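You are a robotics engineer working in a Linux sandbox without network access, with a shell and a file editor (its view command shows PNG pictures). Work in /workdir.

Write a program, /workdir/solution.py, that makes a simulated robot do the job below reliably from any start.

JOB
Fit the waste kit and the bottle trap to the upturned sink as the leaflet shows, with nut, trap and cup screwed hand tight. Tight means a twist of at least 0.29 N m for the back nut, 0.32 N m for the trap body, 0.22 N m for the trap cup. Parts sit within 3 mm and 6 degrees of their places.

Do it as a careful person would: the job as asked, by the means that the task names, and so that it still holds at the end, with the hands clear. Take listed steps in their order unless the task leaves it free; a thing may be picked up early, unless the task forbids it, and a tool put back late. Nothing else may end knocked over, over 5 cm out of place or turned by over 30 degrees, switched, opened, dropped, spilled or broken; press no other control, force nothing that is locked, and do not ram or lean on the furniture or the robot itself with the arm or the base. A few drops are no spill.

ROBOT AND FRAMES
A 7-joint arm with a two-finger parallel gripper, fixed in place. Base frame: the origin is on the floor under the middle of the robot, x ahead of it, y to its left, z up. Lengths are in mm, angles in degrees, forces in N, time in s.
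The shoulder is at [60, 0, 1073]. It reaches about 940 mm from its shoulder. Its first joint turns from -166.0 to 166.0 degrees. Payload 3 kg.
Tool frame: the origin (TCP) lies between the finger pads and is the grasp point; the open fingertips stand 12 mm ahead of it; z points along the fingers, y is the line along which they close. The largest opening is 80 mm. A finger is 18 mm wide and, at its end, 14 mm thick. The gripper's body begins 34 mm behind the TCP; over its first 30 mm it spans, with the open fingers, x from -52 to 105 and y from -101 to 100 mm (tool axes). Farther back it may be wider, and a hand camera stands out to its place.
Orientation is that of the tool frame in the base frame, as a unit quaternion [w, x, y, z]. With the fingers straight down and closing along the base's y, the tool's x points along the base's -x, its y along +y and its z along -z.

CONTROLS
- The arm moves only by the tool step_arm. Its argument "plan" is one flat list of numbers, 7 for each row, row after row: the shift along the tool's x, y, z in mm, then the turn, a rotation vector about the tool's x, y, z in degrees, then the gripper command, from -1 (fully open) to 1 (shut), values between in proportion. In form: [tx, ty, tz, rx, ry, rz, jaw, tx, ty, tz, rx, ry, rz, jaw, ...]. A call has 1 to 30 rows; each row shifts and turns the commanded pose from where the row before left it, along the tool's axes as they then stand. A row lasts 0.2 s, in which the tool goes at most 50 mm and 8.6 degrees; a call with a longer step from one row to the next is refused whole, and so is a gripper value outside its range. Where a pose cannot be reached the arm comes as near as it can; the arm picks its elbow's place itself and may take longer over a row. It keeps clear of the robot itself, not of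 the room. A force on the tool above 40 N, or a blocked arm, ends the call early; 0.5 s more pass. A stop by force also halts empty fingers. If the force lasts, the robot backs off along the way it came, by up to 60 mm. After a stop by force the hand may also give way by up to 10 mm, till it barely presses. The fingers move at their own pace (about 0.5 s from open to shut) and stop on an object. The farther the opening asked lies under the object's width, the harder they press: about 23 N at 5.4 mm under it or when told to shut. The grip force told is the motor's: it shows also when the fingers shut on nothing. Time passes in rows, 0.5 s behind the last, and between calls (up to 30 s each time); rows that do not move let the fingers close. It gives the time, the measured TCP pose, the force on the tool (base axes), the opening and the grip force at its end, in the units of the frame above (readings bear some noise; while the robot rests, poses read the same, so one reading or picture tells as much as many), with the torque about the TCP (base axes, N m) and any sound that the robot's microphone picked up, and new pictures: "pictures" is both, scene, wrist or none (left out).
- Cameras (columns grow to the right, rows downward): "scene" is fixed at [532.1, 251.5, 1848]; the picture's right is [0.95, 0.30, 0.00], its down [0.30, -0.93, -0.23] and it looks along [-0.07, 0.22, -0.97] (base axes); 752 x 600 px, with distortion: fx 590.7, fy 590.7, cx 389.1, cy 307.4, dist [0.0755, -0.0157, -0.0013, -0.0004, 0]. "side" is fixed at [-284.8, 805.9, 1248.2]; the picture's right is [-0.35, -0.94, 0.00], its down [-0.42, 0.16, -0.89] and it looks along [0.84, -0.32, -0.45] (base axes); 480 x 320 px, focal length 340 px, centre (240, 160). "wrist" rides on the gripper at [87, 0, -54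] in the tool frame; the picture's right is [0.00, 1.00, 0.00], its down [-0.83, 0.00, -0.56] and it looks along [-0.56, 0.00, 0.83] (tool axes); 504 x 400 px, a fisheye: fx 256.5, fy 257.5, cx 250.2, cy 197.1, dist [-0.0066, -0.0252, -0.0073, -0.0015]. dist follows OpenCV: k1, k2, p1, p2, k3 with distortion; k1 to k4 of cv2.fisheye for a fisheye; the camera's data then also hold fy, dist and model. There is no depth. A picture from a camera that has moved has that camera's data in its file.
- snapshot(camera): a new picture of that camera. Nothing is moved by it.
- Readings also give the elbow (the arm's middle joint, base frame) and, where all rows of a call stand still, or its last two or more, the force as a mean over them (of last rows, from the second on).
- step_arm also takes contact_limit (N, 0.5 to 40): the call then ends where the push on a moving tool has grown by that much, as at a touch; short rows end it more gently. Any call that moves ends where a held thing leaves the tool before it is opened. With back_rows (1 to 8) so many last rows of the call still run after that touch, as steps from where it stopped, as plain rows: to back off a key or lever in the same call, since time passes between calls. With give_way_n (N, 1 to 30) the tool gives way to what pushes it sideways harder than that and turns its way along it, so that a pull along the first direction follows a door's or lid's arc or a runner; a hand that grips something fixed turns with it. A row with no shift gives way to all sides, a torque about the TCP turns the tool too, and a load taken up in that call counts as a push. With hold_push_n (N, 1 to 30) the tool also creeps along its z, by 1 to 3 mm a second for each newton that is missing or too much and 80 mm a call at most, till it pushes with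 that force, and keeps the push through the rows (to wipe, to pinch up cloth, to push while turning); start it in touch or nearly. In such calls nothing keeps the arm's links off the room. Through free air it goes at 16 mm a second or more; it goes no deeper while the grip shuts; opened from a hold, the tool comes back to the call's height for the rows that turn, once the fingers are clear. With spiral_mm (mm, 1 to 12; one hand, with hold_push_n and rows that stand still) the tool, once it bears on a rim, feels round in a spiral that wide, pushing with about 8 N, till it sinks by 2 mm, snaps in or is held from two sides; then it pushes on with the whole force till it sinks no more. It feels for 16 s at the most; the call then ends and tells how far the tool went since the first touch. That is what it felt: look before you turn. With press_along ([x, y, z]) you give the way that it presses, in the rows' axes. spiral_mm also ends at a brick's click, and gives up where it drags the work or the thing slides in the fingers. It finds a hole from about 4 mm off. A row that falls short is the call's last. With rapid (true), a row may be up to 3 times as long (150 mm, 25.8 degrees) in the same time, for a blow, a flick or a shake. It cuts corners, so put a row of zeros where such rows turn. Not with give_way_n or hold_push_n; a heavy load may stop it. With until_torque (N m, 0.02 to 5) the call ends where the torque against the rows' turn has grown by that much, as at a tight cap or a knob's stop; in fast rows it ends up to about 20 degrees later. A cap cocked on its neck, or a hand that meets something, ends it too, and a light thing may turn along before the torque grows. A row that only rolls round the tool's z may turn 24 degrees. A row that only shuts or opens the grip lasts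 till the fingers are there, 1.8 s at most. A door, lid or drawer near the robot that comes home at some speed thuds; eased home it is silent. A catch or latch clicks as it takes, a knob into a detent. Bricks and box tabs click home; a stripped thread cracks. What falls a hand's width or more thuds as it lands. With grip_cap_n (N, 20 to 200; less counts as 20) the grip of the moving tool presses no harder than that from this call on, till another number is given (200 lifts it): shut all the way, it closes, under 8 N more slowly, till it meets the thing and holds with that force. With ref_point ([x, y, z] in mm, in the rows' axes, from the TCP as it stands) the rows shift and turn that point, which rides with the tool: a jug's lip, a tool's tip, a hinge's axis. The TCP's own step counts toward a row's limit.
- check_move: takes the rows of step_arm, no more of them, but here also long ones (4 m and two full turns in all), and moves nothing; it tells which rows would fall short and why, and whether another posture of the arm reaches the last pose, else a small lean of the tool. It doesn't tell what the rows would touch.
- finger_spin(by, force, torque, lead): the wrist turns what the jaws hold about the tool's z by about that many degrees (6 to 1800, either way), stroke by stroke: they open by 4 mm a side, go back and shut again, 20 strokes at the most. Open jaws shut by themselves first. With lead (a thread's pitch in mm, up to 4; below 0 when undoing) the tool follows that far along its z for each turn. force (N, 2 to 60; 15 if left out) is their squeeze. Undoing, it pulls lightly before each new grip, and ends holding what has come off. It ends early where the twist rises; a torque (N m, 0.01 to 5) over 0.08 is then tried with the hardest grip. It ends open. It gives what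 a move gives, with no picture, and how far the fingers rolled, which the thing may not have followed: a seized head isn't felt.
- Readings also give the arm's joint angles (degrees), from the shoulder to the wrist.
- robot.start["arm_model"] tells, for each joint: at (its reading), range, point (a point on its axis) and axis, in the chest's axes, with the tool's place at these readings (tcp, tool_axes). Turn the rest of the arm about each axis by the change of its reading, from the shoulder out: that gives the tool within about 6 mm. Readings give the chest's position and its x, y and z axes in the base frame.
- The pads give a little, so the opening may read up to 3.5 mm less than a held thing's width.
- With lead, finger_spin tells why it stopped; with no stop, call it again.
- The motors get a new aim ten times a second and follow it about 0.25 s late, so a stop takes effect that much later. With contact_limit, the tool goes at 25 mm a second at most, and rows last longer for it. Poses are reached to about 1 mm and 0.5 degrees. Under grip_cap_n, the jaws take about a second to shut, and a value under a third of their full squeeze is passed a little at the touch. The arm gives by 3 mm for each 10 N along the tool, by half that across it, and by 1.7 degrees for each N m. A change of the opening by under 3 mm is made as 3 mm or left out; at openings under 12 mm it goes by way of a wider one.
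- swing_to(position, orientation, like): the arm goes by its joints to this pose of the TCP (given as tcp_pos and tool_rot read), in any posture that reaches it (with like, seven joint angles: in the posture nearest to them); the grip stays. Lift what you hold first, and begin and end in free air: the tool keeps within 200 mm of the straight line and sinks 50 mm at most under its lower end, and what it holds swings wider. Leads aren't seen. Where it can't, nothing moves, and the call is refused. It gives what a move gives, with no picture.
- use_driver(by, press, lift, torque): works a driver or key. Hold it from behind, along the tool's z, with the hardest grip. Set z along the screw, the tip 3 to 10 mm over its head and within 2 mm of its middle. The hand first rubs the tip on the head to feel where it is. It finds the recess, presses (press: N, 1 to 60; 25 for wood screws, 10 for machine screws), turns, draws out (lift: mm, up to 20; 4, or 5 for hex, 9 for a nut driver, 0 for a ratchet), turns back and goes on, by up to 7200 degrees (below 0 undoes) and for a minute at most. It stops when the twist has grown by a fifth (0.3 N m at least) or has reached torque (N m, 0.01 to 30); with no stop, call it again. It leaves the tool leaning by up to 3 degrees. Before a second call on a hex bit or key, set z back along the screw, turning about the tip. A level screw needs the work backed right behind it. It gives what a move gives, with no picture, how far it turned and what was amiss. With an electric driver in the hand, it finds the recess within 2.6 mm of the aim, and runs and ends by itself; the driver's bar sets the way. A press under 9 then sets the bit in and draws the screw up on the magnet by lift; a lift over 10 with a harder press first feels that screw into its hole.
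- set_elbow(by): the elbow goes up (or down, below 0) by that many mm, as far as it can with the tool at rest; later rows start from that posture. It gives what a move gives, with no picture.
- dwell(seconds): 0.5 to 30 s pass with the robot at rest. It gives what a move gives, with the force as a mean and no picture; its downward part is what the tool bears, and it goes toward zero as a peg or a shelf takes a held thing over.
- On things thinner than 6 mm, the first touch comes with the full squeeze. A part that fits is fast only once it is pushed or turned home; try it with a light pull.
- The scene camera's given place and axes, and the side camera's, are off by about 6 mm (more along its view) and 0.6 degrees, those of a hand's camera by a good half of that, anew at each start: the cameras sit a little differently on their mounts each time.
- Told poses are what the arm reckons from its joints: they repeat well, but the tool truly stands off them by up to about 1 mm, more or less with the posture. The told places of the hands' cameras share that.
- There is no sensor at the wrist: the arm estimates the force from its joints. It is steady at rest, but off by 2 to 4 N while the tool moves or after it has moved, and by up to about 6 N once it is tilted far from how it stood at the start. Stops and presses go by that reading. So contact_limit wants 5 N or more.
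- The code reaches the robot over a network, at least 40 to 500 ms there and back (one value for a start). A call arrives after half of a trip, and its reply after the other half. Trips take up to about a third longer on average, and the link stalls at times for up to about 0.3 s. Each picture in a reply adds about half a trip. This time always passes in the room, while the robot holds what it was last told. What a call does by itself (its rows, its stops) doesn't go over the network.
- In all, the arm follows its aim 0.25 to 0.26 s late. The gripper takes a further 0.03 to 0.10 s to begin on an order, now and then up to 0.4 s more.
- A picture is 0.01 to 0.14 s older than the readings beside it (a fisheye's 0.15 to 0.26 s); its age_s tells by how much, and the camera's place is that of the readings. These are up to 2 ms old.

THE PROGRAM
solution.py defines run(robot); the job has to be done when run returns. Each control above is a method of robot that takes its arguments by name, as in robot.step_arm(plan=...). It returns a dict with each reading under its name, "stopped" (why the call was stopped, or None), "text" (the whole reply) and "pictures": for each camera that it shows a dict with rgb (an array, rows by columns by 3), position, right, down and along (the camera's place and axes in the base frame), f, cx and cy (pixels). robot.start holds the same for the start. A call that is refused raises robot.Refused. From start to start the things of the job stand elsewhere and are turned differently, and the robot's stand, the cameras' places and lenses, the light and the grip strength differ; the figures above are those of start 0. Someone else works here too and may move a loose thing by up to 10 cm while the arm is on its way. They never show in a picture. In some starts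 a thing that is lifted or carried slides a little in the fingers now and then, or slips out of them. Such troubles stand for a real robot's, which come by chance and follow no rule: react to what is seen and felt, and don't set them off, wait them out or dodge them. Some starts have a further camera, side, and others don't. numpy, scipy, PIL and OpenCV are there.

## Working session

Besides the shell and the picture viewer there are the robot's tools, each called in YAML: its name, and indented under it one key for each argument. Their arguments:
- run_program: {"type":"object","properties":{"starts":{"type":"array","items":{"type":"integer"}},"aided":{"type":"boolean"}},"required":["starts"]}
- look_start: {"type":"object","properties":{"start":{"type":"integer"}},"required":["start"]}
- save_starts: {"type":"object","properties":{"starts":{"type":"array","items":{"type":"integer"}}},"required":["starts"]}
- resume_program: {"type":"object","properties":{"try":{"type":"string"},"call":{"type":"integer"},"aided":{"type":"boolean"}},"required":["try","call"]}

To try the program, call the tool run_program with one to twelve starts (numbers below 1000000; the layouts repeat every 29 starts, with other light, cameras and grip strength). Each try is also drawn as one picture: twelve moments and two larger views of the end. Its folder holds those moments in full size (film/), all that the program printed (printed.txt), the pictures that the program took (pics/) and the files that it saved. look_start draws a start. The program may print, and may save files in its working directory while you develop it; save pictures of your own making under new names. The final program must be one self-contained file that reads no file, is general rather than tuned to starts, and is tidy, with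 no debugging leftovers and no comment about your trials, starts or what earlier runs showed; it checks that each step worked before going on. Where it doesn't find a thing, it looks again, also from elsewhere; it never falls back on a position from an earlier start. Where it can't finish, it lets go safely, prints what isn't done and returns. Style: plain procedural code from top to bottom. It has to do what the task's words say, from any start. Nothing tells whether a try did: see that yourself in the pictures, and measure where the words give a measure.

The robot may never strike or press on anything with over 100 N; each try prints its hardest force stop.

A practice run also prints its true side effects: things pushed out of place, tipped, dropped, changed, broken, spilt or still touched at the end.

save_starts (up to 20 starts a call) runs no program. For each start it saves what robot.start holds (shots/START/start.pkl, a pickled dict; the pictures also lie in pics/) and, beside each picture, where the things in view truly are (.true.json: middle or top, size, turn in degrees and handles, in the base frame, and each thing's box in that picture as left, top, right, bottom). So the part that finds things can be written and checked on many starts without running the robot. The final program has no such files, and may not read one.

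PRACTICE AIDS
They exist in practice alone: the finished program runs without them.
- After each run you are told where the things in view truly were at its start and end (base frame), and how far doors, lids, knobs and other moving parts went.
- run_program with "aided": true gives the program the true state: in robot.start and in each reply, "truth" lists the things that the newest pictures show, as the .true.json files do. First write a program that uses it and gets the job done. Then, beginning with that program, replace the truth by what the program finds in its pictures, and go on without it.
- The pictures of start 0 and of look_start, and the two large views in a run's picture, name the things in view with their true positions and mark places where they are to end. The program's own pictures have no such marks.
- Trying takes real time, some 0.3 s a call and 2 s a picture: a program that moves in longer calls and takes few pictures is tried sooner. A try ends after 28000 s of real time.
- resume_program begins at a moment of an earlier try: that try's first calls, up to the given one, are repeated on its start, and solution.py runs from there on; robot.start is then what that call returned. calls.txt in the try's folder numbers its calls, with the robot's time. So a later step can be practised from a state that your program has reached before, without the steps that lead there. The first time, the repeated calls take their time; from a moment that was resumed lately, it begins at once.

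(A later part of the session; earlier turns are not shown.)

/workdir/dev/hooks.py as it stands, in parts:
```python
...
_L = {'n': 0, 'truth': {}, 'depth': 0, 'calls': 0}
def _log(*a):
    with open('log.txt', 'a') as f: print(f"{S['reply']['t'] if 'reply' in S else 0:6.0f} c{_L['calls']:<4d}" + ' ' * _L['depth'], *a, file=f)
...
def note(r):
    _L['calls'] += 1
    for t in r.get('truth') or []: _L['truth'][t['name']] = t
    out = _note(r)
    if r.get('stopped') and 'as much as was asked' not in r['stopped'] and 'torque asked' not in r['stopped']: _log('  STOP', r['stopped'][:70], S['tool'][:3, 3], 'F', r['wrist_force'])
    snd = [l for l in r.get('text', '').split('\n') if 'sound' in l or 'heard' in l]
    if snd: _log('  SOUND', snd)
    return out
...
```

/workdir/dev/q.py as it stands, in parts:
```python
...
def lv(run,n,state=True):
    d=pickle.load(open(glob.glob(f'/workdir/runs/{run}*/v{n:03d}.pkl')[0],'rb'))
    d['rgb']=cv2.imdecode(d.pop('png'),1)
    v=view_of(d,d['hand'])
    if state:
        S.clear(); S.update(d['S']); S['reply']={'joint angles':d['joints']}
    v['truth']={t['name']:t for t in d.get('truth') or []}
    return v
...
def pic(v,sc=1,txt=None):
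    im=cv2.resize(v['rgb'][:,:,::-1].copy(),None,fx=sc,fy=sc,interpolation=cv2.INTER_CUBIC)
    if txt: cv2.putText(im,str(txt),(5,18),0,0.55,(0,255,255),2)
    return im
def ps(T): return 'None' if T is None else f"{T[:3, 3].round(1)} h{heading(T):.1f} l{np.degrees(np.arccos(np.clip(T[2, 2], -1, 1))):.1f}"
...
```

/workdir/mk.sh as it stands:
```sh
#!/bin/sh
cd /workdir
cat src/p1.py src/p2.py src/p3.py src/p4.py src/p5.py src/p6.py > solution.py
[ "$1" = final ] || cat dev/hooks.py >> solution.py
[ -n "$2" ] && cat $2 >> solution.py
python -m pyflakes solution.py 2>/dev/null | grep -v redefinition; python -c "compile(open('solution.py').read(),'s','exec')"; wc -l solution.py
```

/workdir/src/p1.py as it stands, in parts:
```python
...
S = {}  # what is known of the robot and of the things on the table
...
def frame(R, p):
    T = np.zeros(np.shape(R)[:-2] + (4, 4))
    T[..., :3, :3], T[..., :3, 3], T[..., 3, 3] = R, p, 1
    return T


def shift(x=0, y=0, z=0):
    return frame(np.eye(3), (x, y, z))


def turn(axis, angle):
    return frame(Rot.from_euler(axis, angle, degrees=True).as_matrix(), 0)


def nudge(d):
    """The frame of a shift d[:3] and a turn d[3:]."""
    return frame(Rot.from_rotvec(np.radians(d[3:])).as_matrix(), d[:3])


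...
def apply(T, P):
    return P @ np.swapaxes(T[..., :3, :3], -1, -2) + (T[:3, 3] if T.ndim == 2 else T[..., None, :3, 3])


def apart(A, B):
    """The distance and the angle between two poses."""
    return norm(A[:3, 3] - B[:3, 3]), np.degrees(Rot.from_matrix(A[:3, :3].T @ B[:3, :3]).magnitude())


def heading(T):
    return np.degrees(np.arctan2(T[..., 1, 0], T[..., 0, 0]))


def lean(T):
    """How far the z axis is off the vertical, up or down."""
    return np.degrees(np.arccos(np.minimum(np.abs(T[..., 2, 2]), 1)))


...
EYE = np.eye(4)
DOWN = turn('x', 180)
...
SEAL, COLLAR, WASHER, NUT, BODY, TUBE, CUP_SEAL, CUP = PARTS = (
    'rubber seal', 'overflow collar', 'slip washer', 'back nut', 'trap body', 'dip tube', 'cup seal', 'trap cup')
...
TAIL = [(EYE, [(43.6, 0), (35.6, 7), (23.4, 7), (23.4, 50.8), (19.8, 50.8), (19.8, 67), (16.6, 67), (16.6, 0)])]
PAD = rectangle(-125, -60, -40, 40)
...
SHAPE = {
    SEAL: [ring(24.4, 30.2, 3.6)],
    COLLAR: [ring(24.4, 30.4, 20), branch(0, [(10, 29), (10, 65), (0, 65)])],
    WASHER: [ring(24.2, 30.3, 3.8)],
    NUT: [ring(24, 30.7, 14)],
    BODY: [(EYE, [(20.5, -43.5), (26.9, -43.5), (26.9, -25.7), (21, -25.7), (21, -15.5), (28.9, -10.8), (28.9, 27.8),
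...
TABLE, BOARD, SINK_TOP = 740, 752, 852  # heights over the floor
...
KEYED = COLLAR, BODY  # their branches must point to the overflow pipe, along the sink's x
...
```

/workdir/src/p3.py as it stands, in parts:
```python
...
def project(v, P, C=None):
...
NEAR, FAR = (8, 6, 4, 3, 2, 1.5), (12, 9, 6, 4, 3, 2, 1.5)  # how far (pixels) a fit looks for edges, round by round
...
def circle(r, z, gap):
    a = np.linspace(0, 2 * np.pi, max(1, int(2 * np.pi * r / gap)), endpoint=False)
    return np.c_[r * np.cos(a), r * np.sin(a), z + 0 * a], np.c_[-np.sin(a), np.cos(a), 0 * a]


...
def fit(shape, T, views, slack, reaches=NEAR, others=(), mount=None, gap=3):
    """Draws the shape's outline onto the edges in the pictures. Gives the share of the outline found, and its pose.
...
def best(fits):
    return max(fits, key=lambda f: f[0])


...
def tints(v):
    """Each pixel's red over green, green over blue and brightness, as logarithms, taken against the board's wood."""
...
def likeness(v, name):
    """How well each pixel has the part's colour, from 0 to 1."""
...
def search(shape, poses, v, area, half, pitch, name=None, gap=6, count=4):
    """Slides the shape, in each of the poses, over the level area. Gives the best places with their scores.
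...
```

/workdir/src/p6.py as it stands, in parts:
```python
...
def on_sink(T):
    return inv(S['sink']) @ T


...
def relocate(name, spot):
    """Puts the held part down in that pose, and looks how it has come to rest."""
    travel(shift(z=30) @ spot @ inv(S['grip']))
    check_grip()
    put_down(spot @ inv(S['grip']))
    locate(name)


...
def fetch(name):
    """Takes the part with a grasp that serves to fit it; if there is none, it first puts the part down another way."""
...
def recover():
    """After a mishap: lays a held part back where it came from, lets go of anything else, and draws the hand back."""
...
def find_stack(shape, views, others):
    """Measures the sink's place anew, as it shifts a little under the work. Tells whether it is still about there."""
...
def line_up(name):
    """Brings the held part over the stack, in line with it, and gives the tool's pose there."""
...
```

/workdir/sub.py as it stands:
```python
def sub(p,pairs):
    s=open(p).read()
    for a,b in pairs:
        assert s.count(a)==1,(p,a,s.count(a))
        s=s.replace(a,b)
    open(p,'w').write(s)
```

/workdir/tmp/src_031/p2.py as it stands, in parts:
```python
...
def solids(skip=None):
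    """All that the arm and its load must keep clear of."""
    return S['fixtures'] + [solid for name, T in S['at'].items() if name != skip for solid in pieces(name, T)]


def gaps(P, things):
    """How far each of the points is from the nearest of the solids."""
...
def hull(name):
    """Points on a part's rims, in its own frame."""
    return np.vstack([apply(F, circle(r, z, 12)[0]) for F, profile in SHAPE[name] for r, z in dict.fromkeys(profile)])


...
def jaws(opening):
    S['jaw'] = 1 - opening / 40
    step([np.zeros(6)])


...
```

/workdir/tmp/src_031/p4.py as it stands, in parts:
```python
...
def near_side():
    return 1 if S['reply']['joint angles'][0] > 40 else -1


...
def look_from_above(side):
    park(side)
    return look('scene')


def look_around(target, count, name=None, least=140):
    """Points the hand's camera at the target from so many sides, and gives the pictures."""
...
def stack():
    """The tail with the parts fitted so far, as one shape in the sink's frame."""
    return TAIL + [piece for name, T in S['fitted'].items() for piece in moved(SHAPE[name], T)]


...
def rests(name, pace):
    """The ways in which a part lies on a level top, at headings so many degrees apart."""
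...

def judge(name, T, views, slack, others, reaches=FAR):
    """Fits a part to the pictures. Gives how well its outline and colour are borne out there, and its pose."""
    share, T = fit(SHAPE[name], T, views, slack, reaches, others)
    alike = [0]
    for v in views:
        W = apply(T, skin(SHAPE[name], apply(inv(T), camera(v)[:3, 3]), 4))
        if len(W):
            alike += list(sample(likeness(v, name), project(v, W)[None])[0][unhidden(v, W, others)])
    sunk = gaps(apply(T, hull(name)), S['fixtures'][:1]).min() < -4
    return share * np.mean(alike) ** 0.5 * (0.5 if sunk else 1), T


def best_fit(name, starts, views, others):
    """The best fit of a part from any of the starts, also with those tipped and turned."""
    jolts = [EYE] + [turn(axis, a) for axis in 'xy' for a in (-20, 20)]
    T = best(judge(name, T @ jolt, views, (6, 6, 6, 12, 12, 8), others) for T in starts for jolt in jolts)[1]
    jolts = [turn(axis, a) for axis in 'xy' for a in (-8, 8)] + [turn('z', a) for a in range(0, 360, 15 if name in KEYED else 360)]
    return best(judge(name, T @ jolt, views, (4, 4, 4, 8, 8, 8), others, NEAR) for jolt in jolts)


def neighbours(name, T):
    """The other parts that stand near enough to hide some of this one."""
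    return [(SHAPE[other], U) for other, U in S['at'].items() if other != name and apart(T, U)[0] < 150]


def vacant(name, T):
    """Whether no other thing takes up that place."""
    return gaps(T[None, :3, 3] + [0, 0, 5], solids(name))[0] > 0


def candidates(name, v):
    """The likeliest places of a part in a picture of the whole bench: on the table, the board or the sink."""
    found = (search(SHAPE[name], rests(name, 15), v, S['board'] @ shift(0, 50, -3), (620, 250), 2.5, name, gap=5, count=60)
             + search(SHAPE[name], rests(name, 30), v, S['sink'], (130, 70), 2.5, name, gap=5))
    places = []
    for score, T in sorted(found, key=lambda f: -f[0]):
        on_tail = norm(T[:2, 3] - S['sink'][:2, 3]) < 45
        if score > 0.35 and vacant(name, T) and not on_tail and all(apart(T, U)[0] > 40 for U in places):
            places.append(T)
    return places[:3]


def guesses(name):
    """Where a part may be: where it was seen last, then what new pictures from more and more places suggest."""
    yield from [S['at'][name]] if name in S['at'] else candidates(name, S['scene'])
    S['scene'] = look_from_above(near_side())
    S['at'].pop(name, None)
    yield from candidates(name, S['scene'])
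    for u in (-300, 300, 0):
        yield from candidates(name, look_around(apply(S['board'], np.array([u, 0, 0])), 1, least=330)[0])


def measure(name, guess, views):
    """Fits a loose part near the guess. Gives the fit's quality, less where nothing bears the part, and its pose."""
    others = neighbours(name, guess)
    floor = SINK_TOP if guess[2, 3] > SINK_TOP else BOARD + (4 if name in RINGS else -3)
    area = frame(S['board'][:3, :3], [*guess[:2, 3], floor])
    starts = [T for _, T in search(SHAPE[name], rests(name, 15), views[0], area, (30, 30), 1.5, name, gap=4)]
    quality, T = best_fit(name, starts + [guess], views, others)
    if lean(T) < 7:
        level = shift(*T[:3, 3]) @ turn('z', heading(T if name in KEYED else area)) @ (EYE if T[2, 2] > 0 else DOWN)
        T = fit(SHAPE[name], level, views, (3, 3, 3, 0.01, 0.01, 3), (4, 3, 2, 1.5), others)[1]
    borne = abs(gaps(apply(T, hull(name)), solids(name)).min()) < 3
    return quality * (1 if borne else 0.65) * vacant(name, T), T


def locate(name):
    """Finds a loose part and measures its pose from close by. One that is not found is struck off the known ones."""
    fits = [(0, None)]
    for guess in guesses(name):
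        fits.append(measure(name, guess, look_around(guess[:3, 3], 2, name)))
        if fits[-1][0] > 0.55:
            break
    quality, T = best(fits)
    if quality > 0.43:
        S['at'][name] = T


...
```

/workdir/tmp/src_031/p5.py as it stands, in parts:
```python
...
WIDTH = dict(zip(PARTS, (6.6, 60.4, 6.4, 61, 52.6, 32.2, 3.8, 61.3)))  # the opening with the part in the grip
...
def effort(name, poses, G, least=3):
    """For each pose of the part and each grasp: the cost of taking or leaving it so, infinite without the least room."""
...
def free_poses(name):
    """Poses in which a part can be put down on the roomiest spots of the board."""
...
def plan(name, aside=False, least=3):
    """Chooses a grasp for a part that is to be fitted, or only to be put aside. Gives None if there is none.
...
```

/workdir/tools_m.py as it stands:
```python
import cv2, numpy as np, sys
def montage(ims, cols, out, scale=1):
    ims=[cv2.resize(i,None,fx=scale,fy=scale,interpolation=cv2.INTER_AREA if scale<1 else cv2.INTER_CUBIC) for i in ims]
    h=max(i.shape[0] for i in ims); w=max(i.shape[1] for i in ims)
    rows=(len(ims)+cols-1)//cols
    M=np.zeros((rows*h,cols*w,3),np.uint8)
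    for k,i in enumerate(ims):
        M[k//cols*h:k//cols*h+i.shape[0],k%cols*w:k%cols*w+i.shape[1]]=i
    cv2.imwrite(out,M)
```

View /workdir/tmp/m.png

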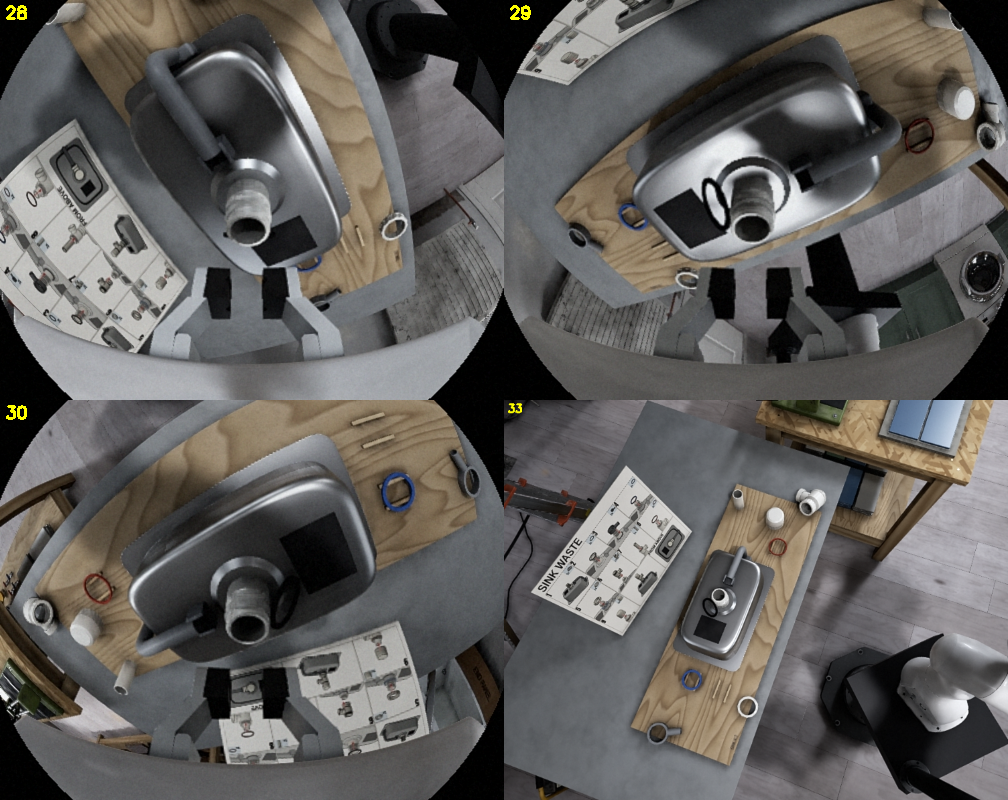

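```bash
cd /workdir && cat > dev/t15.py <<'E'
import glob,re,sys
for f in sorted(glob.glob(f'/workdir/runs/{sys.argv[1] if len(sys.argv)>1 else "0"}*/log.txt')):
    L=open(f).read().split('\n')
    for i,l in enumerate(L):
        if 'STOP' in l and 'left the tool' in l or '!! check_grip' in l:
            pos=re.search(r'\[([^\]]*)\]',l)
            nxt=[x for x in L[i+1:i+14] if re.search(r'inspect',x)]
            prev=[x for x in L[:i] if ' plan ' in x][-1]
            print(f.split('/')[-2], 'transit' if 'STOP' in l else 'atcheck', pos.group(1) if pos else '', '|', ' '.join(prev.split()[3:6]), '|', re.sub(r'.*(TRUE)','',nxt[0]) if nxt else '')
E
python dev/t15.py; ls runs/*/log.txt | wc -l
```

```text
021_start87 atcheck  | trap body tilt75 |  [634.0, 245.0, 780.0] y45.0 t86 v67
021_start87 atcheck  | trap body tilt75 |  [633.0, 246.0, 780.0] y45.0 t86 v80
021_start87 atcheck  | trap body tilt75 |  [631.0, 247.0, 780.0] y46.0 t86 v93
021_start87 atcheck  | trap body tilt75 |  [629.0, 248.0, 780.0] y46.0 t86 v106
021_start91 atcheck  | trap body tilt90 |  [835.0, 265.0, 779.0] y-162.0 t84 v72
021_start91 transit 761.4 207.7 945.5 | trap body tilt75 |  [735.0, 231.0, 780.0] y158.0 t86 v90
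021_start91 atcheck  | trap body tilt75 |  [725.0, 189.0, 780.0] y105.0 t86 v111
021_start91 atcheck  | trap body tilt75 |  [725.0, 188.0, 780.0] y105.0 t86 v124
021_start96 atcheck  | trap body tilt60 |  [663.0, 249.0, 780.0] y26.0 t86 v66
022_start109 transit 767.  177.6 988.8 | trap body tilt0 |  [789.0, 234.0, 780.0] y-28.0 t86 v63
022_start109 transit 799.2  99.8 901.5 | dip tube tilt53 |  [812.0, 96.0, 763.0] y-139.0 t101 v96
022_start115 transit 720.3 296.1 866.6 | trap body tilt0 |  [729.0, 304.0, 795.0] y44.0 t0 v70
025_start115 transit 520.8 549.2 945.1 | slip washer tilt0 |  [480.0, 551.0, 856.0] y166.0 t0 v44
025_start116 transit 736.2 291.5 819.6 | trap body tilt90 |  [678.0, 292.0, 780.0] y95.0 t86 v62
025_start120 transit  503.5  504.  1034.9 | trap body tilt0 |  [734.0, 490.0, 772.0] y122.0 t75 v77
027_start122 atcheck  | overflow collar tilt22 | 
027_start123 atcheck  | overflow collar tilt0 | 
027_start126 atcheck  | overflow collar tilt0 | 
027_start128 transit 388.1 402.4 913.7 | overflow collar tilt0 |    433 c196   !! inspect overflow collar: RuntimeError the sink is not to be found q 0.88 w 71.0 v50
027_start128 transit 315.  624.7 944.2 | overflow collar tilt0 |    433 c196   !! inspect overflow collar: RuntimeError the sink is not to be found q 0.88 w 71.0 v50
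030_start132 transit 657.  176.6 865.5 | trap body tilt0 |  [650.0, 169.0, 795.0] y-135.0 t0 v62
030_start132 transit 633.4 316.  957.  | trap cup tilt0 |  [628.0, 305.0, 777.0] y70.0 t0 v125
031_start142 transit 665.7 305.  824.1 | trap body tilt15 |  [763.0, 308.0, 768.0] y-153.0 t86 v55
031_start142 transit 753.2 357.8 800.3 | trap body tilt45 |  [768.0, 295.0, 768.0] y-157.0 t86 v70
031_start142 transit 610.2 298.3 866.  | trap body tilt0 |  [607.0, 294.0, 795.0] y-134.0 t0 v87
032_start144 transit 543.5 525.2 949.7 | rubber seal tilt8 |  [518.0, 513.0, 878.0] y-176.0 t54 v30
032_start149 transit 759.7 209.8 817.8 | trap body tilt75 |  [699.0, 180.0, 780.0] y136.0 t86 v59
032_start149 atcheck  | trap body tilt75 |  [699.0, 180.0, 780.0] y136.0 t86 v59
032_start152 transit 196.  738.2 899.9 | overflow collar tilt0 |  [187.0, 736.0, 762.0] y168.0 t0 v37
59
```

```bash
cd /workdir && cp -r src tmp/src_032 && python - <<'E'
from sub import sub
sub('src/p4.py',[
('''def judge(name, T''','''def tumbles(name, roll):
    """Poses of all kinds in which a part touches a level top, as when it leans on something."""
    ways = [turn('y', tilt) @ turn('z', a) for tilt in range(25, 180 if name in (BODY, CUP) else 90, 25)
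            for a in range(0, 360, roll if name in KEYED else 360)]
    return np.array([shift(z=-apply(T, hull(name))[:, 2].min()) @ turn('z', a) @ T for T in ways for a in range(0, 360, 30)])


def judge(name, T'''),
('''def candidates(name, v):
    """The likeliest places of a part in a picture of the whole bench: on the table, the board or the sink."""
    found = (search(SHAPE[name], rests(name, 15), v, S['board'] @ shift(0, 50, -3), (620, 250), 2.5, name, gap=5, count=60)
             + search(SHAPE[name], rests(name, 30), v, S['sink'], (130, 70), 2.5, name, gap=5))
    places = []
    for score, T in sorted(found, key=lambda f: -f[0]):
        on_tail = norm(T[:2, 3] - S['sink'][:2, 3]) < 45
        if score > 0.35 and vacant(name, T) and not on_tail and all(apart(T, U)[0] > 40 for U in places):
            places.append(T)
    return places[:3]
''','''def unexplained(v, name):
    """The picture, with the part's colour struck out where the tail and the other known parts are."""
    alike = likeness(v, name).copy()
    tail = apply(S['sink'], np.vstack([circle(23, z, 8)[0] for z in (7, 67)]))
    for P in [tail] + [apply(T, hull(other)) for other, T in S['at'].items() if other != name]:
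        cv2.fillConvexPoly(alike, cv2.convexHull(project(v, P).astype(np.int32)), 0)
    return {**v, name: alike}


def candidates(name, v, poses):
    """The likeliest places of a part in a picture of the whole bench: on the table, the board or the sink."""
    v = unexplained(v, name)
    found = (search(SHAPE[name], poses, v, S['board'] @ shift(0, 50, -3), (620, 250), 2.5, name, gap=5, count=60)
             + search(SHAPE[name], poses, v, S['sink'], (130, 70), 2.5, name, gap=5))
    places = []
    for score, T in sorted(found, key=lambda f: -f[0]):
        if score > 0.3 and vacant(name, T) and all(apart(T, U)[0] > 40 for U in places):
            places.append(T)
    return places[:3]
'''),
('''    yield from [S['at'][name]] if name in S['at'] else candidates(name, S['scene'])
    S['scene'] = look_from_above(near_side())
    S['at'].pop(name, None)
    yield from candidates(name, S['scene'])
    for u in (-300, 300, 0):
        yield from candidates(name, look_around(apply(S['board'], np.array([u, 0, 0])), 1, least=330)[0])
''','''    yield from [S['at'][name]] if name in S['at'] else candidates(name, S['scene'], rests(name, 15))
    v = S['scene'] = look_from_above(near_side())
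    S['at'].pop(name, None)
    for spot in ((0, 30, 100), (-300, 0, 0), (300, 0, 0), (0, 200, 0), None):
        yield from candidates(name, v, rests(name, 15))
        yield from candidates(name, v, tumbles(name, 90))
        if spot:
            v, = look_around(apply(S['board'], np.array(spot)), 1, least=300)
'''),
('''    starts = [T for _, T in search(SHAPE[name], rests(name, 15), views[0], area, (30, 30), 1.5, name, gap=4)]
    quality, T = best_fit(name, starts + [guess], views, others)
    if lean(T) < 7:
        level = shift(*T[:3, 3]) @ turn('z', heading(T if name in KEYED else area)) @ (EYE if T[2, 2] > 0 else DOWN)
        T = fit(SHAPE[name], level, views, (3, 3, 3, 0.01, 0.01, 3), (4, 3, 2, 1.5), others)[1]
    borne = abs(gaps(apply(T, hull(name)), solids(name)).min()) < 3
    return quality * (1 if borne else 0.65) * vacant(name, T), T
''','''    fits = []
    for poses, v in ((rests(name, 15), views[0]), *((tumbles(name, 30), v) for v in views)):
        starts = [T for _, T in search(SHAPE[name], poses, unexplained(v, name), area, (30, 30), 1.5, name, gap=4)]
        quality, T = best_fit(name, starts + [guess], views, others)
        if lean(T) < 7:
            level = shift(*T[:3, 3]) @ turn('z', heading(T if name in KEYED else area)) @ (EYE if T[2, 2] > 0 else DOWN)
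            T = fit(SHAPE[name], level, views, (3, 3, 3, 0.01, 0.01, 3), (4, 3, 2, 1.5), others)[1]
        borne = abs(gaps(apply(T, hull(name)), solids(name)).min()) < 3
        fits.append((quality * (1 if borne else 0.65) * vacant(name, T), T))
        if fits[-1][0] > 0.55:
            break
    return best(fits)
'''),
('''    return [(SHAPE[other], U) for other, U in S['at'].items() if other != name and apart(T, U)[0] < 150]''',
'''    things = [(SHAPE[other], U) for other, U in S['at'].items() if other != name] + [(TAIL, S['sink'])]
    return [(shape, U) for shape, U in things if apart(T, U)[0] < 150]'''),
('"""The other parts that stand near enough to hide some of this one."""','"""The other things that stand near enough to hide some of this part."""'),
('''    fits = [(0, None)]
    for guess in guesses(name):
        fits.append(measure(name, guess, look_around(guess[:3, 3], 2, name)))
        if fits[-1][0] > 0.55:
            break
''','''    fits, tried = [(0, None)], []
    for guess in guesses(name):
        if sum(apart(guess, T)[0] < 25 for T in tried) < 2:
            tried.append(guess)
            fits.append(measure(name, guess, look_around(guess[:3, 3], 2, name)))
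        if fits[-1][0] > 0.55:
            break
'''),
])
E
cat > tmp/v2.py <<'E'
exec(open('/workdir/dev/q.py').read())
v=lv('032_start144',33); S['at'].pop(SEAL,None)
_s=search
def search(*a,**k):
    r=_s(*a,**k); print('   ',[(round(float(s),2),T[:3,3].round()) for s,T in r[:3]]); return r
for poses in (rests(SEAL,15),tumbles(SEAL,90)):
    t=time.time(); print([ps(T) for T in candidates(SEAL,v,poses)],time.time()-t)
c=candidates(SEAL,v,poses)
views=[lv('032_start144',k) for k in (29,30)]
t=time.time(); q,T=measure(SEAL,shift(520,510,875),views); print(q,ps(T),time.time()-t)
S['at'][SEAL]=T
r=plan(SEAL); print(r and (lean(r[0]@r[1]),ps(r[1]),r[2]))
E
OMP_NUM_THREADS=1 python tmp/v2.py
```

```text
    [(0.15, array([806., 571., 751.])), (0.09, array([841., 536., 751.])), (0.09, array([747.,  69., 751.]))]
    [(0.37, array([523., 523., 854.])), (0.34, array([484., 541., 854.]))]
['[523.1 522.8 853.7] h-45.2 l0.0', '[484.2 540.6 853.7] h-45.2 l0.0'] 0.0926668643951416
    [(0.85, array([622., 540., 779.])), (0.85, array([580., 583., 779.])), (0.57, array([398., 564., 779.]))]
    [(0.87, array([484., 562., 882.])), (0.83, array([518., 514., 876.])), (0.72, array([520., 512., 876.]))]
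['[484.3 561.8 881.6] h44.8 l75.0', '[622.1 540.3 778.6] h44.7 l75.0', '[579.9 582.9 778.6] h44.7 l75.0'] 0.6632540225982666
    [(0.85, array([622., 540., 779.])), (0.85, array([580., 583., 779.])), (0.57, array([398., 564., 779.]))]
    [(0.87, array([484., 562., 882.])), (0.83, array([518., 514., 876.])), (0.72, array([520., 512., 876.]))]
    [(0.19, array([493., 525., 854.])), (0.18, array([536., 486., 854.]))]
    [(0.54, array([514., 512., 876.])), (0.47, array([503., 521., 876.])), (0.38, array([519., 515., 882.]))]
    [(0.76, array([519., 513., 876.])), (0.64, array([517., 515., 882.])), (0.61, array([499., 514., 882.]))]
0.5295648955435471 [517.8 512.5 876.9] h62.3 l54.3 2.093219518661499
(np.float64(39.77118014594205), '[-9.4 25.8  8.9] h-165.0 l165.0', None)
```

```bash
cd /workdir && python - <<'E'
from sub import sub
sub('src/p4.py',[("    return places[:3]\n","    return places[:4]\n")])
E
cat > tmp/x2.py <<'E'

# ---- injection: open the jaws in transit near the sink
DROP = {}
_step0 = step
def step(rows, **o):
    name = S['held']
    if name in DROP and name in S['offered'] and not o and len(rows) > 1:
        T = S['tool']
        for i, row in enumerate(rows):
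            T = T @ nudge(np.asarray(row, float))
            if norm(on_sink(T @ S['grip'])[:2, 3]) < DROP[name]: break
        else: return _step0(rows, **o)
        r = DROP.pop(name)
        S['jaw'], old = 1 - (WIDTH[name] + 8) / 40, S['jaw']
        plan_ = [float(x) for k, row in enumerate(list(rows[:i + 3]) + [np.zeros(6)] * 2) for x in (*row, S['jaw'] if k > i else old)]
        note(S['robot'].step_arm(plan=plan_))
        if WIDTH[name] < 10: jaws(30)
        jaws(0)
        _log('DROP', name, f'r{r:.0f}')
        raise RuntimeError('injected drop')
    return _step0(rows, **o)
def _where(name):
    t = _L['truth'].get(name)
    return f"{apply(inv(S['sink']), np.array(t['centre'], float)).round(0)} t{t['tilt']}"
E
cat tmp/x2.py > tmp/x3.py; cat >> tmp/x3.py <<'E'
def install(name):
    rng = np.random.default_rng(int(S['sink'][0, 3] * 1000) + PARTS.index(name))
    if name == SEAL:
        for o in PARTS: locate(o)
    DROP[name] = rng.uniform(55, 230)
    stage = 'prep'
    try:
        fetch(name)
        S['offered'].add(name)
        try: line_up(name)
        except RuntimeError: recover()
        stage = 'find'
        S['at'].pop(name, None); S['scene'] = look_from_above(near_side()); n0 = _L['n']
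        find_stack(stack() + PAD, look_around(S['sink'][:3, 3] + [0, 0, 45], 2), [])
        w = _where(name)
        locate(name)
        if name not in S['at'] or norm(apply(S['at'][name], np.array([{COLLAR: 17.4, BODY: 15.3}.get(name, 0), 0, 0])) - _L['truth'][name]['centre']) > 6:
            c = np.array(_L['truth'][name]['centre'], float); S['at'][name] = shift(*c)
            if c[2] > 700: look_around(c, 2, name)
            raise RuntimeError('not found')
        stage = 'grasp'
        fetch(name)
        stage = 'back'
        poses = free_poses(name)
        spot = poses[(effort(name, poses, inv(S['grip'])[None])[:, 0] + np.linspace(0, 3, len(poses))).argmin()]
        relocate(name, spot)
        _log('RESULT ok', name, w, f'scene v{n0} looks {_L["n"] - n0}')
    except (RuntimeError, S['robot'].Refused) as e:
        _log('RESULT FAIL', stage, name, _where(name), e, f"v{_L['n']}")
        recover()
E
./mk.sh dev tmp/x3.py
```

```text
1533 solution.py
```

run_program:
  starts: [153,154,155,156,157,158]
  aided: true

```text
start 153: the program ran to its end; ended at 2644 s after 724 calls; force stops 0; side effects: ws trap on the floor; picture: runs/033_start153/film.png
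truly, at the start (base frame, mm): rubber seal middle [290.0, 516.0, 762.0], turned -45.0 degrees; overflow collar middle [210.0, 567.0, 762.0], turned 50.0 degrees; slip washer middle [360.0, 587.0, 762.0], turned -45.0 degrees; dip tube middle [835.0, 355.0, 756.0], turned 133.0 degrees; cup seal middle [650.0, 156.0, 762.0], turned -45.0 degrees; back nut middle [257.0, 426.0, 759.0], turned 119.0 degrees; trap body middle [816.0, 223.0, 780.0], turned 103.0 degrees; trap cup middle [742.0, 36.0, 777.0], turned 114.0 degrees; upturned sink middle [533.0, 401.0, 835.0], turned -45.0 degrees; sink kit board middle [509.0, 382.0, 750.0], turned -45.0 degrees
truly, at the end (base frame, mm): rubber seal middle [268.0, 708.0, 754.0], turned -132.0 degrees; overflow collar middle [154.0, 569.0, 762.0], turned -45.0 degrees; slip washer middle [251.0, 612.0, 754.0], turned 105.0 degrees; dip tube middle [767.0, 122.0, 789.0], turned 20.0 degrees; cup seal middle [749.0, 227.0, 754.0], turned 9.0 degrees; back nut middle [352.0, 680.0, 759.0], turned -61.0 degrees; trap body middle [-314.0, -874.0, 28.0], turned 143.0 degrees; trap cup middle [700.0, 110.0, 777.0], turned -104.0 degrees

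start 154: the program ran to its end; ended at 1236 s after 469 calls; force stops 0; side effects: none; picture: runs/033_start154/film.png
truly, at the start (base frame, mm): rubber seal middle [254.0, 693.0, 762.0], turned -45.0 degrees; overflow collar middle [165.0, 651.0, 762.0], turned -17.0 degrees; slip washer middle [325.0, 764.0, 762.0], turned -45.0 degrees; dip tube middle [701.0, 347.0, 789.0], turned 4.0 degrees; cup seal middle [615.0, 333.0, 762.0], turned -45.0 degrees; back nut middle [128.0, 779.0, 759.0], turned 157.0 degrees; trap body middle [664.0, 247.0, 780.0], turned 25.0 degrees; trap cup middle [746.0, 187.0, 773.0], turned -126.0 degrees
truly, at the end (base frame, mm):

start 155: the program ran to its end; ended at 1216 s after 506 calls; force stops 1, the hardest at 40 N; side effects: none; picture: runs/033_start155/film.png
truly, at the start (base frame, mm): rubber seal middle [184.0, 622.0, 762.0], turned -45.0 degrees; overflow collar middle [88.0, 597.0, 762.0], turned -40.0 degrees; slip washer middle [254.0, 693.0, 762.0], turned -45.0 degrees; dip tube middle [598.0, 351.0, 789.0], turned -31.0 degrees; cup seal middle [544.0, 262.0, 762.0], turned -45.0 degrees; back nut middle [261.0, 851.0, 759.0], turned 72.0 degrees; trap body middle [744.0, 388.0, 771.0], turned -141.0 degrees; trap cup middle [568.0, 104.0, 777.0], turned -59.0 degrees; upturned sink middle [426.0, 507.0, 835.0], turned -45.0 degrees; sink kit board middle [403.0, 488.0, 750.0], turned -45.0 degrees
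truly, at the end (base frame, mm): rubber seal middle [688.0, 206.0, 754.0], turned -9.0 degrees; overflow collar middle [48.0, 672.0, 762.0], turned -45.0 degrees; slip washer middle [132.0, 728.0, 754.0], turned -121.0 degrees; dip tube middle [602.0, 178.0, 789.0], turned 12.0 degrees; cup seal middle [462.0, 262.0, 754.0], turned -35.0 degrees; back nut middle [199.0, 832.0, 759.0], turned 74.0 degrees; trap body middle [726.0, 336.0, 795.0], turned -46.0 degrees; trap cup middle [174.0, 548.0, 783.0], turned -45.0 degrees

start 156: the program ran to its end; ended at 2662 s after 630 calls; force stops 0; side effects: none; picture: runs/033_start156/film.png
truly, at the start (base frame, mm): rubber seal middle [148.0, 658.0, 762.0], turned -45.0 degrees; overflow collar middle [62.0, 829.0, 762.0], turned -35.0 degrees; slip washer middle [219.0, 728.0, 762.0], turned -45.0 degrees; dip tube middle [676.0, 211.0, 789.0], turned 134.0 degrees; cup seal middle [509.0, 297.0, 762.0], turned -45.0 degrees; back nut middle [3.0, 711.0, 759.0], turned -23.0 degrees; trap body middle [695.0, 444.0, 775.0], turned 116.0 degrees; trap cup middle [590.0, 354.0, 777.0], turned -160.0 degrees; upturned sink middle [391.0, 542.0, 835.0], turned -45.0 degrees; sink kit board middle [367.0, 523.0, 750.0], turned -45.0 degrees
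truly, at the end (base frame, mm): rubber seal middle [335.0, 606.0, 856.0], turned 3.0 degrees; overflow collar middle [115.0, 729.0, 762.0], turned -15.0 degrees; slip washer middle [247.0, 795.0, 754.0], turned -13.0 degrees; dip tube middle [609.0, 440.0, 769.0], turned 60.0 degrees; cup seal middle [518.0, 288.0, 759.0], turned -35.0 degrees; back nut middle [565.0, 154.0, 759.0], turned -132.0 degrees; trap body middle [555.0, 365.0, 790.0], turned 92.0 degrees; trap cup middle [619.0, 335.0, 777.0], turned -154.0 degrees

start 157: the program ran to its end; ended at 1278 s after 512 calls; force stops 0; side effects: none; picture: runs/033_start157/film.png
truly, at the start (base frame, mm): rubber seal middle [148.0, 516.0, 762.0], turned -45.0 degrees; overflow collar middle [199.0, 721.0, 762.0], turned -157.0 degrees; slip washer middle [219.0, 587.0, 762.0], turned -45.0 degrees; dip tube middle [748.0, 143.0, 789.0], turned -17.0 degrees; cup seal middle [509.0, 156.0, 762.0], turned -45.0 degrees; back nut middle [313.0, 670.0, 757.0], turned 164.0 degrees; trap body middle [719.0, 280.0, 775.0], turned 116.0 degrees; trap cup middle [641.0, 98.0, 777.0], turned 150.0 degrees; upturned sink middle [391.0, 401.0, 835.0], turned -45.0 degrees; sink kit board middle [368.0, 382.0, 750.0], turned -45.0 degrees
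truly, at the end (base frame, mm): rubber seal middle [221.0, 574.0, 761.0], turned -157.0 degrees; overflow collar middle [239.0, 678.0, 762.0], turned -45.0 degrees; slip washer middle [144.0, 632.0, 754.0], turned -41.0 degrees; dip tube middle [553.0, 28.0, 789.0], turned 18.0 degrees; cup seal middle [461.0, 354.0, 876.0], turned -36.0 degrees; back nut middle [51.0, 566.0, 759.0], turned 162.0 degrees; trap body middle [662.0, 253.0, 795.0], turned 46.0 degrees; trap cup middle [549.0, 540.0, 765.0], turned -61.0 degrees

start 158: the program ran to its end; ended at 3596 s after 844 calls; force stops 0; side effects: none; picture: runs/033_start158/film.png
truly, at the start (base frame, mm): rubber seal middle [254.0, 622.0, 762.0], turned -45.0 degrees; overflow collar middle [230.0, 747.0, 762.0], turned 162.0 degrees; slip washer middle [325.0, 693.0, 762.0], turned -45.0 degrees; dip tube middle [856.0, 275.0, 789.0], turned 170.0 degrees; cup seal middle [615.0, 262.0, 762.0], turned -45.0 degrees; back nut middle [163.0, 600.0, 759.0], turned -127.0 degrees; trap body middle [742.0, 408.0, 779.0], turned 65.0 degrees; trap cup middle [767.0, 169.0, 777.0], turned 57.0 degrees
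truly, at the end (base frame, mm): rubber seal middle [474.0, 559.0, 859.0], turned 10.0 degrees; overflow collar middle [336.0, 626.0, 770.0], turned -139.0 degrees; slip washer middle [290.0, 760.0, 754.0], turned -42.0 degrees; dip tube middle [161.0, 741.0, 789.0], turned -144.0 degrees; cup seal middle [136.0, 653.0, 754.0], turned -48.0 degrees; back nut middle [659.0, 136.0, 759.0], turned -90.0 degrees; trap body middle [506.0, 740.0, 771.0], turned -169.0 degrees; trap cup middle [718.0, 556.0, 765.0], turned 140.0 degrees
```

```bash
cd /workdir && grep RESULT runs/033*/log.txt | sed 's/runs.033_start//; s/.log.txt: *[0-9]* c[0-9]* *RESULT//' | cut -c1-150
```

```text
153 ok rubber seal [-214.  -50.  -93.] t171 scene v24 looks 14
153 ok overflow collar [-113.   -9.   12.] t0 scene v41 looks 9
153 ok slip washer [-245.   31.  -94.] t172 scene v53 looks 9
153 ok back nut [-190. -101.  -88.] t175 scene v65 looks 14
153 FAIL find trap body [  319. -1497.  -824.] t86 not found v165
153 ok dip tube [200. -66. -82.] t93 scene v173 looks 19
153 ok cup seal [56. 38. 15.] t26 scene v195 looks 18
153 FAIL grasp trap cup [328. -85. -75.] t180 the trap cup is no longer where it was v221
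154 FAIL find rubber seal [-71.  -7.   4.] t0 not found v81
154 ok overflow collar [-305. -158.  -90.] t0 scene v84 looks 9
154 FAIL grasp slip washer [-195.   -8.  -92.] t5 the rubber seal is no longer where it was v101
154 FAIL find back nut [-55.   7.  14.] t1 the camera cannot be brought there v119
154 FAIL prep trap body [367. -55. -32.] t0 plan must be a list of 7 to 210 entries v126
154 FAIL grasp dip tube [ 75. 160. -89.] t80 the dip tube cannot be grasped where it lies v133
154 FAIL find cup seal [133. -14.  23.] t43 the camera cannot be brought there v148
154 FAIL grasp trap cup [ 31. 164. -86.] t178 the trap cup cannot be grasped where it lies v155
155 ok rubber seal [-87.  12.   4.] t0 scene v26 looks 9
155 ok overflow collar [-236. -131.  -87.] t170 scene v38 looks 9
155 ok slip washer [-111.   19.    4.] t0 scene v50 looks 9
155 FAIL prep back nut [-388.   69.  -93.] t0 the back nut is no longer where it was v60
155 ok trap body [96. 45. 43.] t0 scene v68 looks 9
155 ok dip tube [73. 55. 37.] t0 scene v85 looks 9
155 ok cup seal [199. -51. -96.] t4 scene v97 looks 14
155 ok trap cup [216. -43. -75.] t179 scene v114 looks 21
156 FAIL find rubber seal [-81.   6.   4.] t0 not found v85
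156 ok overflow collar [-315.   91.  -90.] t180 scene v88 looks 14
156 FAIL prep slip washer [-278.   76.  -98.] t180 the slip washer is no longer where it was v103
156 ok back nut [-227.  -12.  -89.] t172 scene v106 looks 19
156 FAIL find trap body [245.  -8. -62.] t53 not found v213
156 FAIL grasp dip tube [229.  84. -83.] t90 the trap body is no longer where it was v221
156 FAIL prep cup seal [274. -88. -93.] t9 the cup seal is no longer where it was v222
156 FAIL prep trap cup [311.  17. -75.] t0 the trap body is no longer where it was v223
157 FAIL grasp rubber seal [-239.    2.  -91.] t167 the rubber seal is no longer where it was v49
157 ok overflow collar [-353.  106.  -90.] t0 scene v52 looks 9
157 FAIL prep slip washer [-335.  -12.  -98.] t0 the back nut is no longer where it was v62
157 FAIL prep back nut [-354. -124.  -93.] t0 the back nut is no longer where it was v63
157 ok trap body [221. 243. -84.] t86 scene v76 looks 14
157 ok dip tube [ 72. 157. -89.] t101 scene v93 looks 19
157 FAIL find cup seal [87. 16. 24.] t48 not found v132
157 FAIL grasp trap cup [ 16. 210. -87.] t180 the trap cup cannot be grasped where it lies v139
158 FAIL find rubber seal [-50.  21.   7.] t6 the camera cannot be brought there v72
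158 FAIL grasp overflow collar [-195.  -28.  -82.] t24 the slip washer is no longer where it was v147
158 FAIL prep slip washer [-322.   34.  -98.] t0 the slip washer is no longer where it was v148
158 ok back nut [-252.  -81.  -85.] t180 scene v151 looks 9
158 FAIL grasp trap body [-155.  172.  -80.] t76 the trap body cannot be grasped where it lies v247
158 ok dip tube [204.  81. -82.] t93 scene v255 looks 14
158 ok cup seal [209. -39. -96.] t3 scene v272 looks 9
158 FAIL grasp trap cup [125. 191. -87.] t180 the trap cup cannot be grasped where it lies v297
```

```bash
cd /workdir; cat > tmp/v1.py <<'E'
exec(open('/workdir/dev/q.py').read())
L=[('033_start154',81,SEAL),('033_start156',85,SEAL),('033_start156',84,SEAL),('033_start157',132,CUP_SEAL),('033_start157',131,CUP_SEAL),('033_start156',213,BODY)]
ims=[]
for r,n,name in L:
    v=lv(r,n); im=pic(v,2); c=np.array(v['truth'][name]['centre'],float) if name in v['truth'] else S['at'][name][:3,3]
    x,y=(project(v,c)*2).astype(int); x=np.clip(x,200,808); y=np.clip(y,180,620)
    im=im[y-180:y+180,x-200:x+200].copy(); cv2.putText(im,f'{r[-3:]} v{n}',(5,18),0,0.55,(0,255,255),2); ims.append(im)
cv2.imwrite('/workdir/tmp/m.png',np.vstack([np.hstack(ims[:3]),np.hstack(ims[3:])]))
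E
python tmp/v1.py
```

```text
(no output)
```

View /workdir/tmp/m.png

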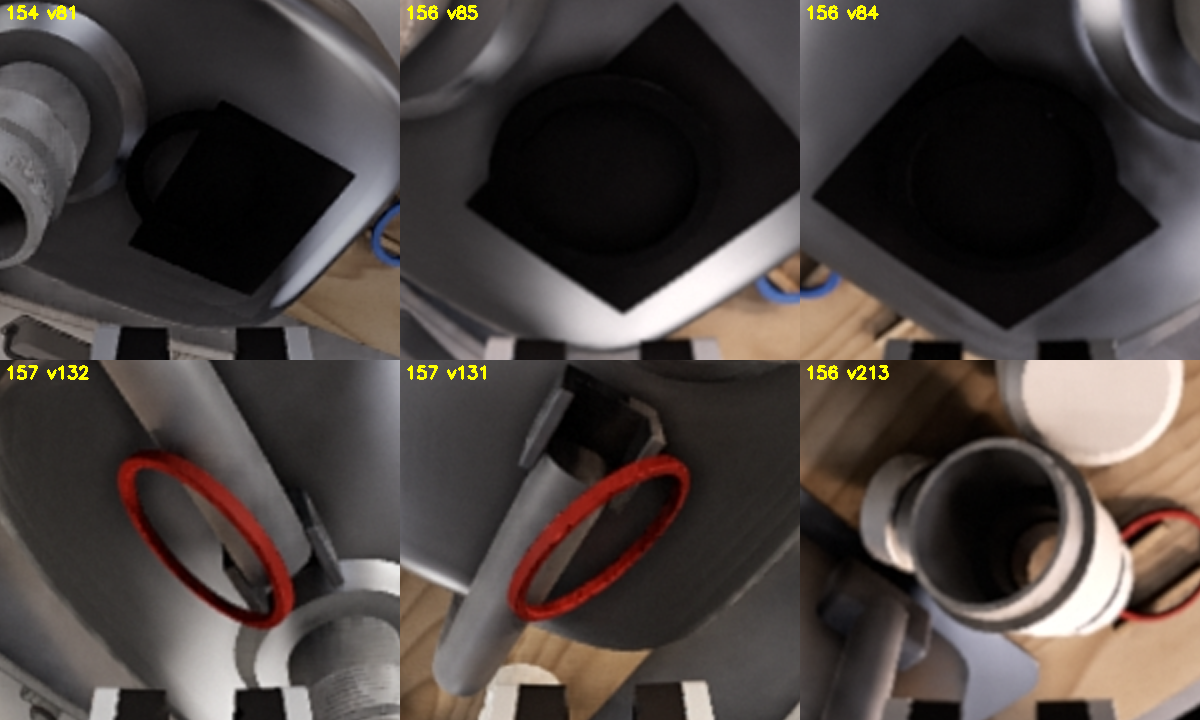

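```bash
cd /workdir && cat > tmp/v2.py <<'E'
exec(open('/workdir/dev/q.py').read())
def boosted(v): return dict(v,img=np.float32(40*v['log']))
ims=[]
for r,n,name in [('033_start154',81,SEAL),('033_start156',85,SEAL),('033_start157',132,CUP_SEAL),('033_start156',213,BODY)]:
    views=[lv(r,n-1),lv(r,n)]; c=S['at'].pop(name)[:3,3]
    for vs in (views,[boosted(v) for v in views]):
        q,T=measure(name,shift(*c),vs)
        print(r,name,round(q,2),ps(T),'true',c,'judge',round(judge(name,T,vs,(.1,)*6,neighbours(name,T),NEAR)[0],2),'gap',gaps(apply(T,hull(name)),solids(name)).min().round(1),vacant(name,T))
    if name==SEAL:
        for v in views:
            x,y=project(v,c).astype(int); im=v['img'][max(0,y-80):y+80,max(0,x-80):x+80]
            ims.append(cv2.resize(np.clip(im*6,0,255).astype(np.uint8)[:,:,::-1],(320,320)))
cv2.imwrite('/workdir/tmp/m.png',np.hstack(ims))
E
OMP_NUM_THREADS=1 python tmp/v2.py
```

```text
033_start154 rubber seal 0.43 [442.  669.6 876.3] h57.8 l55.2 true [439. 625. 856.] judge 0.43 gap -1.2 True
033_start154 rubber seal 0.43 [442.  670.3 875.2] h45.6 l55.3 true [439. 625. 856.] judge 0.43 gap -2.7 True
033_start156 rubber seal 0.51 [308.1 609.1 877.3] h135.1 l50.1 true [335. 606. 856.] judge 0.51 gap 1.0 True
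033_start156 rubber seal 0.62 [308.6 608.9 877.3] h135.2 l50.2 true [335. 606. 856.] judge 0.61 gap 0.9 True
033_start157 cup seal 0.13 [476.4 359.3 850.5] h-43.1 l43.7 true [461. 353. 876.] judge 0.2 gap -23.6 True
033_start157 cup seal 0.0 [457.8 350.5 877.4] h-5.3 l38.6 true [461. 353. 876.] judge 0.22 gap -8.2 False
033_start156 trap body 0.41 [555.3 351.8 799.1] h93.2 l53.4 true [555. 365. 790.] judge 0.64 gap -10.3 True
033_start156 trap body 0.32 [555.3 351.5 799.1] h-0.6 l54.0 true [555. 365. 790.] judge 0.49 gap -15.5 True
```

View /workdir/tmp/m.png

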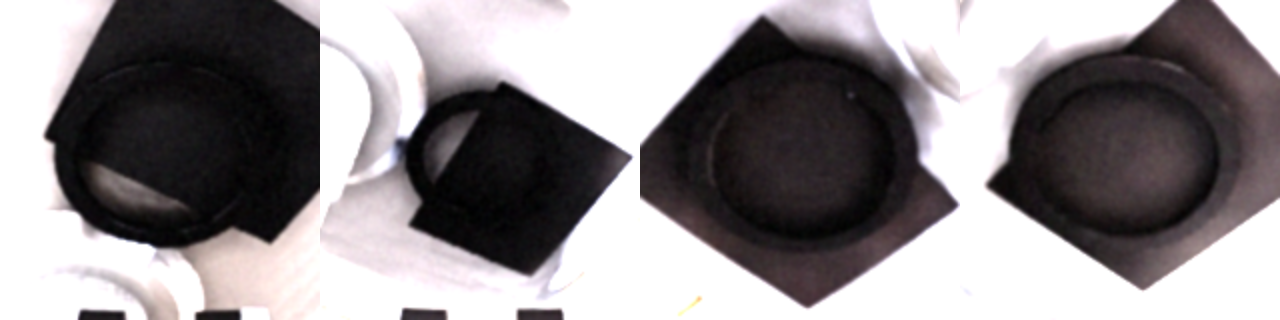

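```bash
cd /workdir && grep -n "FAIL find rubber" -B1 runs/033_start158/log.txt | cut -c1-200; cat > tmp/v2.py <<'E'
exec(open('/workdir/dev/q.py').read())
def boosted(v,k): return dict(v,img=np.float32(k*v['log']))
for r,n,name in [('033_start154',81,SEAL),('033_start156',85,SEAL)]:
    views=[lv(r,n-1),lv(r,n)]; c=S['at'].pop(name)[:3,3]
    area=frame(S['board'][:3,:3],[*c[:2],SINK_TOP])
    for v in views: print([(round(float(s),2),T[:3,3].round()) for s,T in search(SHAPE[name],rests(name,15),v,area,(30,30),1.5,name,gap=4)])
    for k in (0,40,80):
        vs=[boosted(v,k) for v in views] if k else views
        q,T=judge(name,shift(*c),vs,(4,4,4,8,8,8),neighbours(name,shift(*c)),NEAR)
        print(r,k,round(q,2),ps(T),'true',c)
r,n,name='033_start157',132,CUP_SEAL
views=[lv(r,n-1),lv(r,n)]; c=S['at'].pop(name)[:3,3]
area=frame(S['board'][:3,:3],[*c[:2],SINK_TOP])
for v in views:
    print([(round(float(s),2),ps(T)) for s,T in search(SHAPE[name],tumbles(name,30),v,area,(30,30),1.5,name,gap=4)], S['wood','wrist'])
    red=v['rgb'][...,0]>2.5*v['rgb'][...,1].astype(float)+10; print(red.sum(),np.percentile(tints(v)[red],[10,50,90],axis=0).T.round(2).tolist(), likeness(v,name)[red].mean())
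E
OMP_NUM_THREADS=1 python tmp/v2.py
```

```text
17-   553 c185  !! locate rubber seal: RuntimeError the camera cannot be brought there q 0.23 w 14.0 v72
18:   553 c185  RESULT FAIL find rubber seal [-50.  21.   7.] t6 the camera cannot be brought there v72
[(0.47, array([437., 623., 854.])), (0.28, array([453., 615., 854.])), (0.26, array([412., 639., 854.])), (0.24, array([449., 639., 854.]))]
[(0.47, array([437., 621., 854.])), (0.31, array([446., 635., 854.]))]
033_start154 0 0.14 [437.4 623.5 855.7] h-0.6 l7.7 true [439. 625. 856.]
033_start154 40 0.24 [437.3 623.9 855.9] h-0.4 l6.6 true [439. 625. 856.]
033_start154 80 0.34 [437.3 624.  856.8] h-0.0 l5.0 true [439. 625. 856.]
[(0.6, array([339., 604., 854.])), (0.27, array([338., 586., 854.])), (0.27, array([327., 623., 854.])), (0.24, array([354., 595., 854.]))]
[(0.66, array([336., 603., 854.])), (0.28, array([321., 594., 854.])), (0.24, array([324., 621., 854.])), (0.21, array([353., 599., 854.]))]
033_start156 0 0.11 [334.2 605.7 856.7] h-0.0 l2.1 true [335. 606. 856.]
033_start156 40 0.24 [334.1 605.6 857. ] h0.2 l7.3 true [335. 606. 856.]
033_start156 80 0.58 [334.  605.7 856. ] h0.0 l0.5 true [335. 606. 856.]
[(0.87, '[461.  353.  876.4] h45.3 l50.0'), (0.41, '[467.5 325.5 881.9] h45.3 l75.0'), (0.4, '[454.6 357.2 881.9] h15.3 l75.0'), (0.28, '[444.  350.8 881.9] h-164.7 l75.0')] [0.17 0.2  4.72]
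2059 [[0.76, 1.04, 1.24], [-0.09, 0.0, 0.09], [-1.76, -1.16, -0.85]] 0.9970836
[(0.85, '[461.  353.  876.4] h45.3 l50.0'), (0.45, '[447.2 347.6 881.9] h45.3 l75.0'), (0.41, '[457.9 335.  881.9] h45.3 l75.0'), (0.34, '[433.4 359.2 881.9] h45.3 l75.0')] [0.17 0.21 4.75]
1814 [[0.75, 1.01, 1.23], [-0.16, -0.04, 0.05], [-2.04, -1.27, -0.82]] 0.9836716
```

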